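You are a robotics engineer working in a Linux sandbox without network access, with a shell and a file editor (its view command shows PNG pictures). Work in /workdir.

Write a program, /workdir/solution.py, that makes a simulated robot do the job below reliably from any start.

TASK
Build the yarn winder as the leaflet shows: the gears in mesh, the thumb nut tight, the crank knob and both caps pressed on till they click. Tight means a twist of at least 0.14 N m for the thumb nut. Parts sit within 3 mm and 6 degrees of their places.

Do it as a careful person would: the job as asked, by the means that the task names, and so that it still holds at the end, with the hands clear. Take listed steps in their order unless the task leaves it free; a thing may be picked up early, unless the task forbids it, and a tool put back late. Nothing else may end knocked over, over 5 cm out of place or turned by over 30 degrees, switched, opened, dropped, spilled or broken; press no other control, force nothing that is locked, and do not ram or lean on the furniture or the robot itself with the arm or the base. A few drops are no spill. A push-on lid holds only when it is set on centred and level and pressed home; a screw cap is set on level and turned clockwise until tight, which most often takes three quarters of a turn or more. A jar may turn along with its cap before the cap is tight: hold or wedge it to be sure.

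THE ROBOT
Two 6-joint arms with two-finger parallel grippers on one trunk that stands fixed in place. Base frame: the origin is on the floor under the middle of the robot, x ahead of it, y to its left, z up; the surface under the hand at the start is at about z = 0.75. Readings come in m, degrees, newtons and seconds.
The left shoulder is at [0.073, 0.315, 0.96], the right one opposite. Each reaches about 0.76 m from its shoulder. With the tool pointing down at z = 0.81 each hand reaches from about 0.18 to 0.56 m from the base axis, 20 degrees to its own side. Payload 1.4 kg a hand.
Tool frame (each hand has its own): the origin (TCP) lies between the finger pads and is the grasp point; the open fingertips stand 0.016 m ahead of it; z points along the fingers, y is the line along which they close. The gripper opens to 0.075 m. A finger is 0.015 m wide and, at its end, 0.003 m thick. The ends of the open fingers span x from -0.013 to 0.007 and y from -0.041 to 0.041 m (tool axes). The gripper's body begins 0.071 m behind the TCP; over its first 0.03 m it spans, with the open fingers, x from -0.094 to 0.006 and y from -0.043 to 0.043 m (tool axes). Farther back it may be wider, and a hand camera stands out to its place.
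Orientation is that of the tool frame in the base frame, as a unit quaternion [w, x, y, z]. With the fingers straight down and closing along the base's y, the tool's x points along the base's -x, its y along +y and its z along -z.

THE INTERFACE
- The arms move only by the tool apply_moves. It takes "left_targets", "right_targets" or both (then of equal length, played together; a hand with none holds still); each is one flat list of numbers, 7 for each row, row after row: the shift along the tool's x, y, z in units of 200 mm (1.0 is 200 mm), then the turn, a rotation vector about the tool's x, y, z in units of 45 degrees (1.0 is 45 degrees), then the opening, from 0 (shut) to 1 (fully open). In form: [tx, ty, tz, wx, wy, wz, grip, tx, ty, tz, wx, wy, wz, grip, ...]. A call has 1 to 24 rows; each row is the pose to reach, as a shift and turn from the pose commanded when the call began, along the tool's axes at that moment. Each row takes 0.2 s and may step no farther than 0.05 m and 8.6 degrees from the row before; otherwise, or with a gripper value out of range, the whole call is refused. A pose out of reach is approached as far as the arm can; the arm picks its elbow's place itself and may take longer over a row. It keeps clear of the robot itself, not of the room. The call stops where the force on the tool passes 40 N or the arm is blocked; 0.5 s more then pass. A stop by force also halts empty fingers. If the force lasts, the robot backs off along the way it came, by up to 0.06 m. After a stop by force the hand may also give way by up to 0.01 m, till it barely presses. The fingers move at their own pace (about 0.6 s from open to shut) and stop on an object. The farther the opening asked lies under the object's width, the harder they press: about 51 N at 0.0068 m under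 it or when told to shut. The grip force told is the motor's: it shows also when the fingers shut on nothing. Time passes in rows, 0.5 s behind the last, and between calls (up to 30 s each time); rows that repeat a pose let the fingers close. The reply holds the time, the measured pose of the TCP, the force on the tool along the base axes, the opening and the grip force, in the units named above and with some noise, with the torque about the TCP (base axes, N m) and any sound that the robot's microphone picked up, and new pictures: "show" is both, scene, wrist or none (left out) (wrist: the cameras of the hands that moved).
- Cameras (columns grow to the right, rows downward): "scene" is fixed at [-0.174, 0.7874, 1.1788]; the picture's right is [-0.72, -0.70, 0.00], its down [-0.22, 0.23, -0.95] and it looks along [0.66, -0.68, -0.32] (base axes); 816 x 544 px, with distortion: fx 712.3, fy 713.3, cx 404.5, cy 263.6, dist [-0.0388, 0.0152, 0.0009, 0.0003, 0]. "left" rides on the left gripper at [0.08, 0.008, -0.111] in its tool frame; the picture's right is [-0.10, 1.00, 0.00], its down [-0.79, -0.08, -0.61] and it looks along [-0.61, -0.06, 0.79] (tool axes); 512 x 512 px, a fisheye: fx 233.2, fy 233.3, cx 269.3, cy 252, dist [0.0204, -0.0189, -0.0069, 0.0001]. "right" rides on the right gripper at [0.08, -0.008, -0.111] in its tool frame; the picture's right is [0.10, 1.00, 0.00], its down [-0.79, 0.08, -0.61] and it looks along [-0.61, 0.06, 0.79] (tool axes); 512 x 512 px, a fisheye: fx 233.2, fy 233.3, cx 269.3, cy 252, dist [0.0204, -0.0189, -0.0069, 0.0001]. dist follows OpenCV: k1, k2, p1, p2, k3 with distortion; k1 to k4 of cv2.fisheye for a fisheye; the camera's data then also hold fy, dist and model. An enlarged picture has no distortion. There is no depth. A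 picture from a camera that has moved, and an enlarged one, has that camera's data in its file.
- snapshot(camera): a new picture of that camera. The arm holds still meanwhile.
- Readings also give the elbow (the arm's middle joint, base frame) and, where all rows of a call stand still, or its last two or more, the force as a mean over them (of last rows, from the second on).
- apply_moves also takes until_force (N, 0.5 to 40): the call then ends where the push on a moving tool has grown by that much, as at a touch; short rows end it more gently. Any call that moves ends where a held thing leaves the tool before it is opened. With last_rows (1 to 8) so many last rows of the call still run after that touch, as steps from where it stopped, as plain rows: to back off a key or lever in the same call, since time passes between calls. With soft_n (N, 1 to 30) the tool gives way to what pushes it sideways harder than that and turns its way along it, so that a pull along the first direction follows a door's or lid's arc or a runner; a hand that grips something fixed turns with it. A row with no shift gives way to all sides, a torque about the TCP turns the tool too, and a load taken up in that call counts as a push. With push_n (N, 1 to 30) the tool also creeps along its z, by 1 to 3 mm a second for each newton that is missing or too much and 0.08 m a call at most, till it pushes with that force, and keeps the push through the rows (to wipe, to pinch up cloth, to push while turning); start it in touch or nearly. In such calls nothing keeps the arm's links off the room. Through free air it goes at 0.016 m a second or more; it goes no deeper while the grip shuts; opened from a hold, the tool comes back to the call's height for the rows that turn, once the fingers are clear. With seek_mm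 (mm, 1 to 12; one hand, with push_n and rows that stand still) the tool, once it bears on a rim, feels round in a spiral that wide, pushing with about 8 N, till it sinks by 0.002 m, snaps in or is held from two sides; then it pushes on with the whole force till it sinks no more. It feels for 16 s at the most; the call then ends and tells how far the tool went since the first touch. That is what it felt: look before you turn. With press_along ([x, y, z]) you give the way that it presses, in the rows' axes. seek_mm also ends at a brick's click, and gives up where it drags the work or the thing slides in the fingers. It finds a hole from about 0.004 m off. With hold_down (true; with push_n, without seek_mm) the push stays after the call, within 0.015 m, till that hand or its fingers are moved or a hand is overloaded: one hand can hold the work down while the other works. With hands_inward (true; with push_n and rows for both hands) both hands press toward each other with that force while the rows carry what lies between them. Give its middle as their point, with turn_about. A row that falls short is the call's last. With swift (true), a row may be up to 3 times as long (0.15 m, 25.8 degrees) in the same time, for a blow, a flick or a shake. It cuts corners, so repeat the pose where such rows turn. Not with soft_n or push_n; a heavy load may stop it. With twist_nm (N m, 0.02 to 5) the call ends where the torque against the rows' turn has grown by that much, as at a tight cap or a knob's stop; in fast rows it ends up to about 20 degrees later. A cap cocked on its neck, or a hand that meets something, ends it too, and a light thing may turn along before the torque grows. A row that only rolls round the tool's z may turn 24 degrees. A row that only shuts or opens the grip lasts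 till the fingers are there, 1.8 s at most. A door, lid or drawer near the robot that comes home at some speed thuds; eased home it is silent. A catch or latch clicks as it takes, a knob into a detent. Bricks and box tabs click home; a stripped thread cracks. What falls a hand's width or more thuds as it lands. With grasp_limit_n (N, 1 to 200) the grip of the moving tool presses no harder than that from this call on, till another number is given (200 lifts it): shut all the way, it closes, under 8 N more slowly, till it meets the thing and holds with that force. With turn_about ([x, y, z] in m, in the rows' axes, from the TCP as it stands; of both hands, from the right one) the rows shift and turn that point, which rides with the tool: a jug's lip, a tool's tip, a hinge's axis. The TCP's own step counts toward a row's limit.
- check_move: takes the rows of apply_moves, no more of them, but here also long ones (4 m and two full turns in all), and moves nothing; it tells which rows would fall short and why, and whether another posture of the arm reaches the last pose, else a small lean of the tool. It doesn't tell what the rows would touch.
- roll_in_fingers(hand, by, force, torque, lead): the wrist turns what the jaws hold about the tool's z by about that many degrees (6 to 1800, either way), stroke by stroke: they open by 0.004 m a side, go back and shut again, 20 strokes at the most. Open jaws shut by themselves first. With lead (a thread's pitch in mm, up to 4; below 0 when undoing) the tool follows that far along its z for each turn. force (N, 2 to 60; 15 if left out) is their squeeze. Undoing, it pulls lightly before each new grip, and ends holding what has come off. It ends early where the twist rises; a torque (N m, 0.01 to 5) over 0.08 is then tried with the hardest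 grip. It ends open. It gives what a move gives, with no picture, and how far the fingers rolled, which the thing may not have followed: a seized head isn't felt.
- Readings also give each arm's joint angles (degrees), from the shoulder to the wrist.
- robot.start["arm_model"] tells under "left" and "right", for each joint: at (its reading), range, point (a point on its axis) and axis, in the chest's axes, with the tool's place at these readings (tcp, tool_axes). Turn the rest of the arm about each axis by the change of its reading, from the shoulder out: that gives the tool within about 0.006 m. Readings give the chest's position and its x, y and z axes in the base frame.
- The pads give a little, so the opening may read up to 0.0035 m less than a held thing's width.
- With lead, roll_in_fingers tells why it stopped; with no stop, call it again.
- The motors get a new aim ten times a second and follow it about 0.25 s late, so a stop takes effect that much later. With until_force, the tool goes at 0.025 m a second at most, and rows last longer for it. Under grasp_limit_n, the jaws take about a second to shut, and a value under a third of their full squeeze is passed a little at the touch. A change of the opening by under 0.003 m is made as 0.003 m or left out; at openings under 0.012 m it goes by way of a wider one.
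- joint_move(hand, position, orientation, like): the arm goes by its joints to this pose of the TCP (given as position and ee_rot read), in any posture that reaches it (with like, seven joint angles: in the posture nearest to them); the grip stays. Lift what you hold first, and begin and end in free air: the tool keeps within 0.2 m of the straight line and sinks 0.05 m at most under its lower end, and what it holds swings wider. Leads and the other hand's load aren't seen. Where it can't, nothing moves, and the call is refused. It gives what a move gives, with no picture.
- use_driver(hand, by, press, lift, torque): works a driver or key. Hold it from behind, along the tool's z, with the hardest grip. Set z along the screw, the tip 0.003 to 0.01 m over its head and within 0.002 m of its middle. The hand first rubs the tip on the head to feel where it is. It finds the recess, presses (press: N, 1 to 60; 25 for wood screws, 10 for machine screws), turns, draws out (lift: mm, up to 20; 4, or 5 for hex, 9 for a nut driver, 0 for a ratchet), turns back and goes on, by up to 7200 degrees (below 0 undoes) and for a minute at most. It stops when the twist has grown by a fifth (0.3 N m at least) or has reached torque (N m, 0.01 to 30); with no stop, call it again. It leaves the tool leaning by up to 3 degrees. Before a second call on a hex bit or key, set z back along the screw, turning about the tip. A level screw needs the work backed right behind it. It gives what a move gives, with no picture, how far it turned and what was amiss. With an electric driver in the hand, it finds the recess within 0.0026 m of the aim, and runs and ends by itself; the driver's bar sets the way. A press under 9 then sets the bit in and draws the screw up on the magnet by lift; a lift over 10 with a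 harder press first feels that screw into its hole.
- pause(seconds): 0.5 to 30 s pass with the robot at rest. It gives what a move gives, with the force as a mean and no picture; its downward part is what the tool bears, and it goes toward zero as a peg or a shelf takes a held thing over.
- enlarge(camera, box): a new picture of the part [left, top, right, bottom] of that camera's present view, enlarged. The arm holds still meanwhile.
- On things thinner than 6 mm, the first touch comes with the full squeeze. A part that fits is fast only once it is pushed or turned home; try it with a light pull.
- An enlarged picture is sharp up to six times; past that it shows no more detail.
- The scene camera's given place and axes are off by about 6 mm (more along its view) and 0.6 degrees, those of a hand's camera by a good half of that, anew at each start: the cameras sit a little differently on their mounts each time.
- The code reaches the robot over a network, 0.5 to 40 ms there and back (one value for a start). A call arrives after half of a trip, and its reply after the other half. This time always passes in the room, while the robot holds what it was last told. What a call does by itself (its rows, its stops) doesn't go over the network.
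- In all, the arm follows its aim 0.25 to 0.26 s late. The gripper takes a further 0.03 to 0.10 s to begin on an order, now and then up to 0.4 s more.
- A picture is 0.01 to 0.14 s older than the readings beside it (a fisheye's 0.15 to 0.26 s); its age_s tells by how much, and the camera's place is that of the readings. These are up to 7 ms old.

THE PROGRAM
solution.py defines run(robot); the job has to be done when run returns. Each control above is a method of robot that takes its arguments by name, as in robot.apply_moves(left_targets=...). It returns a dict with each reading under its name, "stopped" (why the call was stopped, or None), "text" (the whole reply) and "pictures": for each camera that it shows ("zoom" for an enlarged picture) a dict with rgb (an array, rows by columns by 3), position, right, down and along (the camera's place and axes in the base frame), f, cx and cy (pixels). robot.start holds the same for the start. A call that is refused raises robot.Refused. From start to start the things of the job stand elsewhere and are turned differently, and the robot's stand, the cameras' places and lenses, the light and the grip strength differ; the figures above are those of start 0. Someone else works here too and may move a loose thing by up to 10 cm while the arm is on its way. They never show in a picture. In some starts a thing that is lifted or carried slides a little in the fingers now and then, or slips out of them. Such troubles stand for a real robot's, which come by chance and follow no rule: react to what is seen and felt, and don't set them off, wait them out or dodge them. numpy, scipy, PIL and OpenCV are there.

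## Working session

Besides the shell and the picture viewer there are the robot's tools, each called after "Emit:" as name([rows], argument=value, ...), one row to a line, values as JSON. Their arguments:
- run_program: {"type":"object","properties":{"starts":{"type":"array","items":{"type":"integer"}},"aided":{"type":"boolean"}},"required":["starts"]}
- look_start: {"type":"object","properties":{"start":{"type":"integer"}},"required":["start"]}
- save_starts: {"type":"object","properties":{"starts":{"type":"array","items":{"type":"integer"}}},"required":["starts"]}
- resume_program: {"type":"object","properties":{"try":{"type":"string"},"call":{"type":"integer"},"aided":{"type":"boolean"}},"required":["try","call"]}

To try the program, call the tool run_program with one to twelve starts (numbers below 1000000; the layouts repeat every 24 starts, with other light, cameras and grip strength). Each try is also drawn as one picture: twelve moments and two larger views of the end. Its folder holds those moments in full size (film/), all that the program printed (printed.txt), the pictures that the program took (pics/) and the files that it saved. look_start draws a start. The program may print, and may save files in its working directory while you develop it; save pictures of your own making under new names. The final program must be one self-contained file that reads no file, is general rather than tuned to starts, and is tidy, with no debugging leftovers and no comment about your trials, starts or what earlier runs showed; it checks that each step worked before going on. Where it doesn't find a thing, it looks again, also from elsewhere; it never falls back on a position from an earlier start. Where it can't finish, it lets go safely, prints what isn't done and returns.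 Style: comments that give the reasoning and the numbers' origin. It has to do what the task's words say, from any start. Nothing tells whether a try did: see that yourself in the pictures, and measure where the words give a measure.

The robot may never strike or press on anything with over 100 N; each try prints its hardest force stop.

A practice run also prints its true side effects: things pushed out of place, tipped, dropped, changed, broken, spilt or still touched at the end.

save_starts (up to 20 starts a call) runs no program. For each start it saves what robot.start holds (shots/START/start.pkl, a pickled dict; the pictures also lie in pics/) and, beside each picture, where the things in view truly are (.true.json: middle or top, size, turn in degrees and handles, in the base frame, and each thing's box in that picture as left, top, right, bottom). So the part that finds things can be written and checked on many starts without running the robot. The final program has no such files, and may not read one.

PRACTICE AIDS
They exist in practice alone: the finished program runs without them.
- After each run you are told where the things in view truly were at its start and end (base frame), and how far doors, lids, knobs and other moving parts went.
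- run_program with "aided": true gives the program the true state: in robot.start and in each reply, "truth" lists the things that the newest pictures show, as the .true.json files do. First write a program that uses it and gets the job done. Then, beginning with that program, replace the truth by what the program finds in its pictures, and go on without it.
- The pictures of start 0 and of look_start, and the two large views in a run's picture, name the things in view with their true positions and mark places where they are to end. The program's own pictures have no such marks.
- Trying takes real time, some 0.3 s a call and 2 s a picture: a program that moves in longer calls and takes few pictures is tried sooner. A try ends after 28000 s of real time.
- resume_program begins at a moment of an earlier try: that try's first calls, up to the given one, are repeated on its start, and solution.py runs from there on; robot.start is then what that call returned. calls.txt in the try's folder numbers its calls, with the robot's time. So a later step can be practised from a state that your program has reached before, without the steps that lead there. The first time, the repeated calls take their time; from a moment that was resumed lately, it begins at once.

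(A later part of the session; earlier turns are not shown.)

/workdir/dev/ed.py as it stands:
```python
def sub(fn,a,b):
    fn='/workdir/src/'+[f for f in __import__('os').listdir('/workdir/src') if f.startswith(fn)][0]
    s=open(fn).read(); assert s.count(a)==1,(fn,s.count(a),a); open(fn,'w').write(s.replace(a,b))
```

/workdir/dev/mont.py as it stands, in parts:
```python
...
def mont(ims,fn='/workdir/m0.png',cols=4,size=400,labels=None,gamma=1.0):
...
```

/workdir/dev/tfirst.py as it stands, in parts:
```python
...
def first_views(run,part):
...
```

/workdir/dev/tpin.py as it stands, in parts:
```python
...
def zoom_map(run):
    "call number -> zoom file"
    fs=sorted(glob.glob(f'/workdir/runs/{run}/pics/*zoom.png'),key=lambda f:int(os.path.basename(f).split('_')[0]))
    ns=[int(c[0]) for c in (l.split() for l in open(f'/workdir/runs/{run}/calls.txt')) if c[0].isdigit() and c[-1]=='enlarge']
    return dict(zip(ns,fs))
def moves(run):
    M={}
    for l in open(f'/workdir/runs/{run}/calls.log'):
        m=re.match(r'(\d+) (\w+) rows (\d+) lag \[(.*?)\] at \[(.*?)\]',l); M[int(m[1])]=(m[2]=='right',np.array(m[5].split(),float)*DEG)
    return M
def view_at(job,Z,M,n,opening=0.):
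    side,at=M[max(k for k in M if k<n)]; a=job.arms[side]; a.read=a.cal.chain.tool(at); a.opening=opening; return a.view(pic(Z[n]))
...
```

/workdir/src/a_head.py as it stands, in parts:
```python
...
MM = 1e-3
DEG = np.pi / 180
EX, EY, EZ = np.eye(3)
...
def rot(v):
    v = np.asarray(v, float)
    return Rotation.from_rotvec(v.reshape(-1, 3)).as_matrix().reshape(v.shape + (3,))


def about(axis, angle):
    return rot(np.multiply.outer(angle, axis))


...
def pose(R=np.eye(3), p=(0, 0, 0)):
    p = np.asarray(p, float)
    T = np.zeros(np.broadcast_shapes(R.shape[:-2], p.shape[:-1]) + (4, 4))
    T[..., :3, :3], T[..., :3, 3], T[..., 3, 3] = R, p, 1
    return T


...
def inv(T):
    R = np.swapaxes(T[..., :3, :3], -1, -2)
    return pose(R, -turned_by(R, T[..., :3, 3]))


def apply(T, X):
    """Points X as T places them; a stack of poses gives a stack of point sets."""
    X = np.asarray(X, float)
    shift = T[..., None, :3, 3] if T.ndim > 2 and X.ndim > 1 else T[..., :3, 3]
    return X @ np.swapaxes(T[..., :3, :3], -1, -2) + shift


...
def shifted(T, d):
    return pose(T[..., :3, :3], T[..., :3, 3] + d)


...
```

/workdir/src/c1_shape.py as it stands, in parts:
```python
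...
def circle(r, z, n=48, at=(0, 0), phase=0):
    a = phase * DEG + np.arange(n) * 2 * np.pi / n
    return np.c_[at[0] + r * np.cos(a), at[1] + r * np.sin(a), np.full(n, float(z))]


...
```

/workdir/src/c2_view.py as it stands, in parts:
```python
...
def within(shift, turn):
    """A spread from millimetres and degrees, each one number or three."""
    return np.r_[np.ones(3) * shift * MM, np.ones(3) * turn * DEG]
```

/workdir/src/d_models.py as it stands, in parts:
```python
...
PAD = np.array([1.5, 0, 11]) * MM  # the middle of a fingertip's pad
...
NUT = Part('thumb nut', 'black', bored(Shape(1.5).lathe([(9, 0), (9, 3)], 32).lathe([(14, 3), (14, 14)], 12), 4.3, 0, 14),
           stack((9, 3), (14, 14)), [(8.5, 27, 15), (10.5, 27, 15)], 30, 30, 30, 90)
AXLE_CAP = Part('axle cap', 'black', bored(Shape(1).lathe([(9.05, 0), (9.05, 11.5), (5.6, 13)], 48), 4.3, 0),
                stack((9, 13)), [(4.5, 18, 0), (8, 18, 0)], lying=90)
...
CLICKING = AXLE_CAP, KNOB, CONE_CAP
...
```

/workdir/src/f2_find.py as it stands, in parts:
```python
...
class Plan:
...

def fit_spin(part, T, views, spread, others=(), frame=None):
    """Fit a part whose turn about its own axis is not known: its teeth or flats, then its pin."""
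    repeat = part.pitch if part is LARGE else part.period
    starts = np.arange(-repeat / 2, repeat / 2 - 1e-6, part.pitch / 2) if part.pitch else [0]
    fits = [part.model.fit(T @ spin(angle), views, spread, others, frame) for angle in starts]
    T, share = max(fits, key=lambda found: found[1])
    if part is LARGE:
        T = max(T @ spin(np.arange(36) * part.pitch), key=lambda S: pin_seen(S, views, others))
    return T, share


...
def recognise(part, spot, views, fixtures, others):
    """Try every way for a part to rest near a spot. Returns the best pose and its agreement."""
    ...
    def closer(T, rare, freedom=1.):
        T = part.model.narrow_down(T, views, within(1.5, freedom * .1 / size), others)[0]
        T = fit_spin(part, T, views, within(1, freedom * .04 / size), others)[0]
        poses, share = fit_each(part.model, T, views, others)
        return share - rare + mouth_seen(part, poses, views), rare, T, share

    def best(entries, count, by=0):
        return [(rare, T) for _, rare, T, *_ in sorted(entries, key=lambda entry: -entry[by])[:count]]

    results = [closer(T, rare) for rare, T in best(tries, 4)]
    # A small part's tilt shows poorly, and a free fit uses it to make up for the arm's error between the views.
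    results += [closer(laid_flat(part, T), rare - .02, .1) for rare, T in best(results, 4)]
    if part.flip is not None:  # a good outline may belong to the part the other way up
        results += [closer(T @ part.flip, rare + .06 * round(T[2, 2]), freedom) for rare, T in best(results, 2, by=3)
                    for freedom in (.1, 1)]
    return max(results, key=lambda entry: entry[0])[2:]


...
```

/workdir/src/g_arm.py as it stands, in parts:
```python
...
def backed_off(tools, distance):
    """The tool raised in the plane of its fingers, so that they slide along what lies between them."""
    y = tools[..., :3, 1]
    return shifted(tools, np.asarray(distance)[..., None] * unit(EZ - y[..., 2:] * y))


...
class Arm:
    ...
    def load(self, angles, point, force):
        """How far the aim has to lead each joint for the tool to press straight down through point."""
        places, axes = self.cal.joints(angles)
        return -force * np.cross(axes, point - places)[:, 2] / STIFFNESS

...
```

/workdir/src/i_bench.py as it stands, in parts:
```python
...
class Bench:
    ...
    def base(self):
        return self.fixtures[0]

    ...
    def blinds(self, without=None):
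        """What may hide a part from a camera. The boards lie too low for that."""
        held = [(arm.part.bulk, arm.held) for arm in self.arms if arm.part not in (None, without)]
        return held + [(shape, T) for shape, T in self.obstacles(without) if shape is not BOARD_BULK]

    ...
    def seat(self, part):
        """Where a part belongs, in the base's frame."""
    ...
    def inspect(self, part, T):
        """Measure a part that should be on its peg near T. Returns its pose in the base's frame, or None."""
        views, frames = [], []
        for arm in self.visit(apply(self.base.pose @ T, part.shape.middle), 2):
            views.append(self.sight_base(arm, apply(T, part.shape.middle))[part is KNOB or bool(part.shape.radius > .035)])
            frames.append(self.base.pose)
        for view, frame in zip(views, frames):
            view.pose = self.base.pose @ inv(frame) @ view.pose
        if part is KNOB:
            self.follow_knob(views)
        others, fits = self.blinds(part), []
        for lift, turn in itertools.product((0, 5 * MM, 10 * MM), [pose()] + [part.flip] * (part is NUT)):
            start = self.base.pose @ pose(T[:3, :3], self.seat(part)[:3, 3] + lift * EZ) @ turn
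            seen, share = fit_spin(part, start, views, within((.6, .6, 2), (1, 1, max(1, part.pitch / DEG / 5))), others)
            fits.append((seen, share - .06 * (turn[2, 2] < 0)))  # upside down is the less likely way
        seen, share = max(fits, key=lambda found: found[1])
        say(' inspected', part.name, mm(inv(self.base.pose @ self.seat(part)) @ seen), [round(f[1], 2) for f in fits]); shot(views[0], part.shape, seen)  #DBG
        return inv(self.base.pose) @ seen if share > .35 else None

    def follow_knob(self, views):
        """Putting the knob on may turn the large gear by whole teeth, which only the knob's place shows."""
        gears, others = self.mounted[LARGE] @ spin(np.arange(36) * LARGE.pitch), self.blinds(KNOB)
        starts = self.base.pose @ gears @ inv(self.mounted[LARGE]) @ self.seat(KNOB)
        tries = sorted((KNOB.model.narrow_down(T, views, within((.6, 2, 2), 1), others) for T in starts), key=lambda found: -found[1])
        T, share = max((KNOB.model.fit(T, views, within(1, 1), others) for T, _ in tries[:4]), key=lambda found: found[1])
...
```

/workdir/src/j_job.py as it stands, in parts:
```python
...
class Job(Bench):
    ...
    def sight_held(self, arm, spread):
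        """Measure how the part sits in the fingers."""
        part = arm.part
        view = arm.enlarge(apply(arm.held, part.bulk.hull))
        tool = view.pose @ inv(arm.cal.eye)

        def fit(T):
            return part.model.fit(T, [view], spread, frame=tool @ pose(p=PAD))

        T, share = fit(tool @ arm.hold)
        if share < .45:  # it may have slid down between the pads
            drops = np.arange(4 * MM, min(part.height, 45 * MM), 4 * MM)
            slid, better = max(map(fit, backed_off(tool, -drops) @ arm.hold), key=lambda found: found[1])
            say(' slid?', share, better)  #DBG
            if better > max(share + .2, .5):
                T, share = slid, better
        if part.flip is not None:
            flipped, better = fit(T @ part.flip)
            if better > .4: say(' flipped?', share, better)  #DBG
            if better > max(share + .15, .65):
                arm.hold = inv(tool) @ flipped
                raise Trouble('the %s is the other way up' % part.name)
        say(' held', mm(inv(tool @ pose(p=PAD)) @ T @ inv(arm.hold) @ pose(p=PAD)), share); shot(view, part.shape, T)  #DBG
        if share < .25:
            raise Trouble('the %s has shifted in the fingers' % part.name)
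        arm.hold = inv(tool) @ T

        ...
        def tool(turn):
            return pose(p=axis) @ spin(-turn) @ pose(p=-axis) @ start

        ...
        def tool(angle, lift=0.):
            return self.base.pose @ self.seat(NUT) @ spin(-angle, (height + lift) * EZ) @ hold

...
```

View /workdir/m0.png

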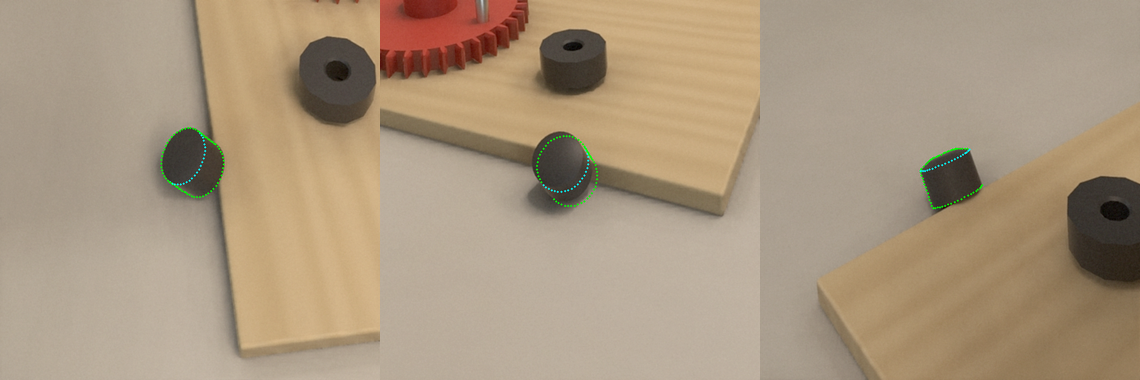

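```bash
cd /workdir; export OMP_NUM_THREADS=1; cat > /tmp/e.py <<'EOF'
exec(open('/workdir/dev/ed.py').read())
sub('f2',"""def fit_spin(part, T,""","""def tipped(part, T, angle):
    \"\"\"The pose tipped about the part's middle toward each of six sides.\"\"\"
    middle = apply(T, part.shape.middle)
    return pose(rot(circle(angle, 0, 6)), middle) @ shifted(T, -middle)


def fit_spin(part, T,""")
sub('f2',"""    if part.flip is not None:  # a good outline""","""    if max(entry[3] for entry in results) < .6:  # it may lean on something that was not foreseen
        results += [closer(S, rare + .04) for rare, T in best(results, 1, by=3) for S in tipped(part, T, min(25 * DEG, .008 / size))]
    if part.flip is not None:  # a good outline""")
sub('i',"""        seen, share = max(fits, key=lambda found: found[1])
        say(' inspected'""","""        seen, share = max(fits, key=lambda found: found[1])
        if share < .5 and part in (NUT, *CLICKING):  # it may sit cocked on the peg's tip
            start = shifted(self.base.pose @ self.seat(part), 5 * MM * EZ)
            cocked, better = max((fit_spin(part, S, views, within(2, 7), others) for S in tipped(part, start, 22 * DEG)),
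                                 key=lambda found: found[1])
            say(' cocked?', share, better)  #DBG
            if better > max(share + .15, .5):
                seen, share = cocked, better
        say(' inspected'""")
sub('j',"""        if share < .45:  # it may have slid down between the pads
            drops = np.arange(4 * MM, min(part.height, 45 * MM), 4 * MM)
            slid, better = max(map(fit, backed_off(tool, -drops) @ arm.hold), key=lambda found: found[1])
""","""        if share < .55:  # it may have slid down or turned between the pads
            drops = np.arange(4 * MM, min(part.height, 45 * MM), 4 * MM)
            turns = pose(about(EY, np.array([-45, -35, -25, -15, 15, 25, 35, 45]) * DEG), PAD) @ pose(p=-PAD)
            slid, better = max(map(fit, np.r_[backed_off(tool, -drops), tool @ turns] @ arm.hold), key=lambda found: found[1])
""")
EOF
python3 /tmp/e.py
cat > dev/t2.py <<'EOF'
__name__='x'; exec(open('/workdir/dev/tfirst.py').read())
run='045_start52'; job,c,V=first_views(run,AXLE_CAP); W=[v for n,v in V]
for d in circle(5*MM,0,6):
    t0=time.time(); T,q=recognise(AXLE_CAP,c+d,W,job.fixtures,job.blinds(AXLE_CAP)); print(round(q,2),round(np.arccos(T[2,2])/DEG),round(time.time()-t0,1))
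job=load(f'/workdir/runs/{run}/job597.pkl'); Z,M=zoom_map(run),moves(run); ns=[n for n in Z if n>597]; print(ns[:3],[n for n in ns if n>671][:4])
a=job.arms[0]; v0=view_at(job,Z,M,ns[0],.026); T=AXLE_CAP.model.fit(job.places[AXLE_CAP],[v0],within(2.5,(1,1,3)))[0]
a.read=a.cal.chain.tool(M[ns[1]-2][1]); a.part=AXLE_CAP; a.hold=inv(a.tool)@T
v=view_at(job,Z,M,ns[1],.017); a.enlarge=lambda p:v
job.sight_held(a,within((2,.7,2),(1.5,4,1.5))); a.part=None; del job.places[AXLE_CAP]
it=iter([n for n in ns if n>671][:4])
def visit(spot,count):
    for k in range(2):
        vs=[view_at(job,Z,M,next(it)) for _ in range(2)]
        class A:
            def enlarge(s,p): return vs.pop(0)
        yield A()
job.visit=visit; T=job.inspect(AXLE_CAP,job.seat(AXLE_CAP)); mont(PICS[-4:],size=300)
EOF
python3 dev/t2.py
```

```text
0.69 33 3.0
0.68 33 3.1
0.45 28 3.2
0.68 33 3.3
0.7 33 3.4
0.68 32 3.4
[601, 605, 608] [714, 715, 718, 719]
 slid? 0.38 0.65
 flipped? 0.65 0.6
 held [-0.85 -0.05 -0.61  0.12 24.26 -0.22] 0.65
 base [-0.83  2.67  0.33] [ 0.07 -0.07 -0.47] 0.75
 gear large gear [-0.05 -0.09  0.02 -0.   -0.03  0.07] 0.85
 gear medium gear [-0.02 -0.19  0.1   0.09 -0.   -0.78] 0.75
 gear small gear [ 0.18  0.08 -0.29  0.01  0.06  0.07] 0.81
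 base [-1.19 -1.15 -0.31] [0.08 0.03 0.28] 0.69
 cocked? 0.31 0.72
 inspected axle cap [-0.12  0.06  5.   14.63 29.91  2.4 ] [np.float64(0.31), np.float64(0.27), np.float64(0.26)]
```

View /workdir/m0.png

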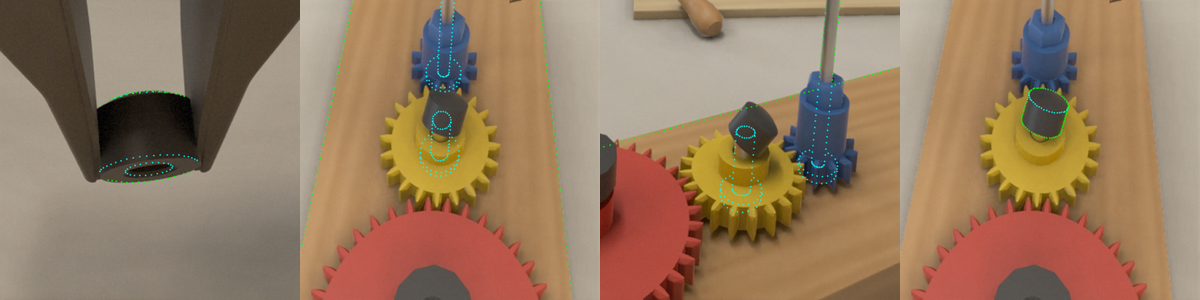

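```bash
cd /workdir && ls && ls src dev runs | head -120 && wc -l src/*.py
```

```text
bak
dev
lst.py
m0.png
m1.png
o1.txt
o2.txt
pics
runs
shots
solution.py
src
start0
t.py
t2.py
t3.py
dev:
__pycache__
armdev.py
ba.py
ba1.pkl
ba2.pkl
ba3.pkl
build.py
c5.pkl
c5.py
cal.py
cal0.pkl
cal1.pkl
cal10.pkl
cal11.pkl
cal17.pkl
cal2.pkl
cal3.pkl
cal4.pkl
cal5.pkl
cal6.pkl
cal7.pkl
cal8.pkl
cal9.pkl
cam.py
common.py
devglob.py
ed.py
env.py
exp.py
finger.pkl
fitfinger.py
fitparts.py
fitshape.py
go.sh
hooks.py
kin.py
lg.sh
mksv.py
mont.py
ovs.py
p1.py
p2.py
partfit.py
parts0.py
pecks.py
pins.pkl
replay.py
survey_prog.py
sv0.pkl
sv1.pkl
sv10.pkl
sv11.pkl
sv17.pkl
sv2.pkl
sv3.pkl
sv4.pkl
sv5.pkl
sv6.pkl
sv7.pkl
sv8.pkl
sv9.pkl
t.py
t1.py
t2.py
t3.py
t4.py
t5.py
t6.py
tblock.py
tcap.py
tdiag.py
tfind.py
tfirst.py
tpin.py
tplan.py
truth.py
v1.py
v2.py
v3.py
vis.py
w0.pkl
w1.pkl
w10.pkl
w11.pkl
w15.pkl
w17.pkl
w2.pkl
w22.pkl
w23.pkl
w4.pkl
w5.pkl
w6.pkl
w9.pkl

runs:
003_start4
004_start3
005_start3
006_start0
006_start1
006_start10
006_start11
006_start2
006_start3
006_start4
006_start5
006_start6
006_start7
006_start8
006_start9
007_start17
008_start3
009_start2
009_start20
010_start3
011_start3
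012_start3
013_start3
014_start3
   124 src/a_head.py
   129 src/b_kin.py
    93 src/c1_shape.py
   235 src/c2_view.py
   191 src/d_models.py
   159 src/f1_survey.py
   187 src/f2_find.py
   246 src/g_arm.py
   102 src/h_plan.py
   251 src/i_bench.py
   429 src/j_job.py
     6 src/k_run.py
  2152 total
```

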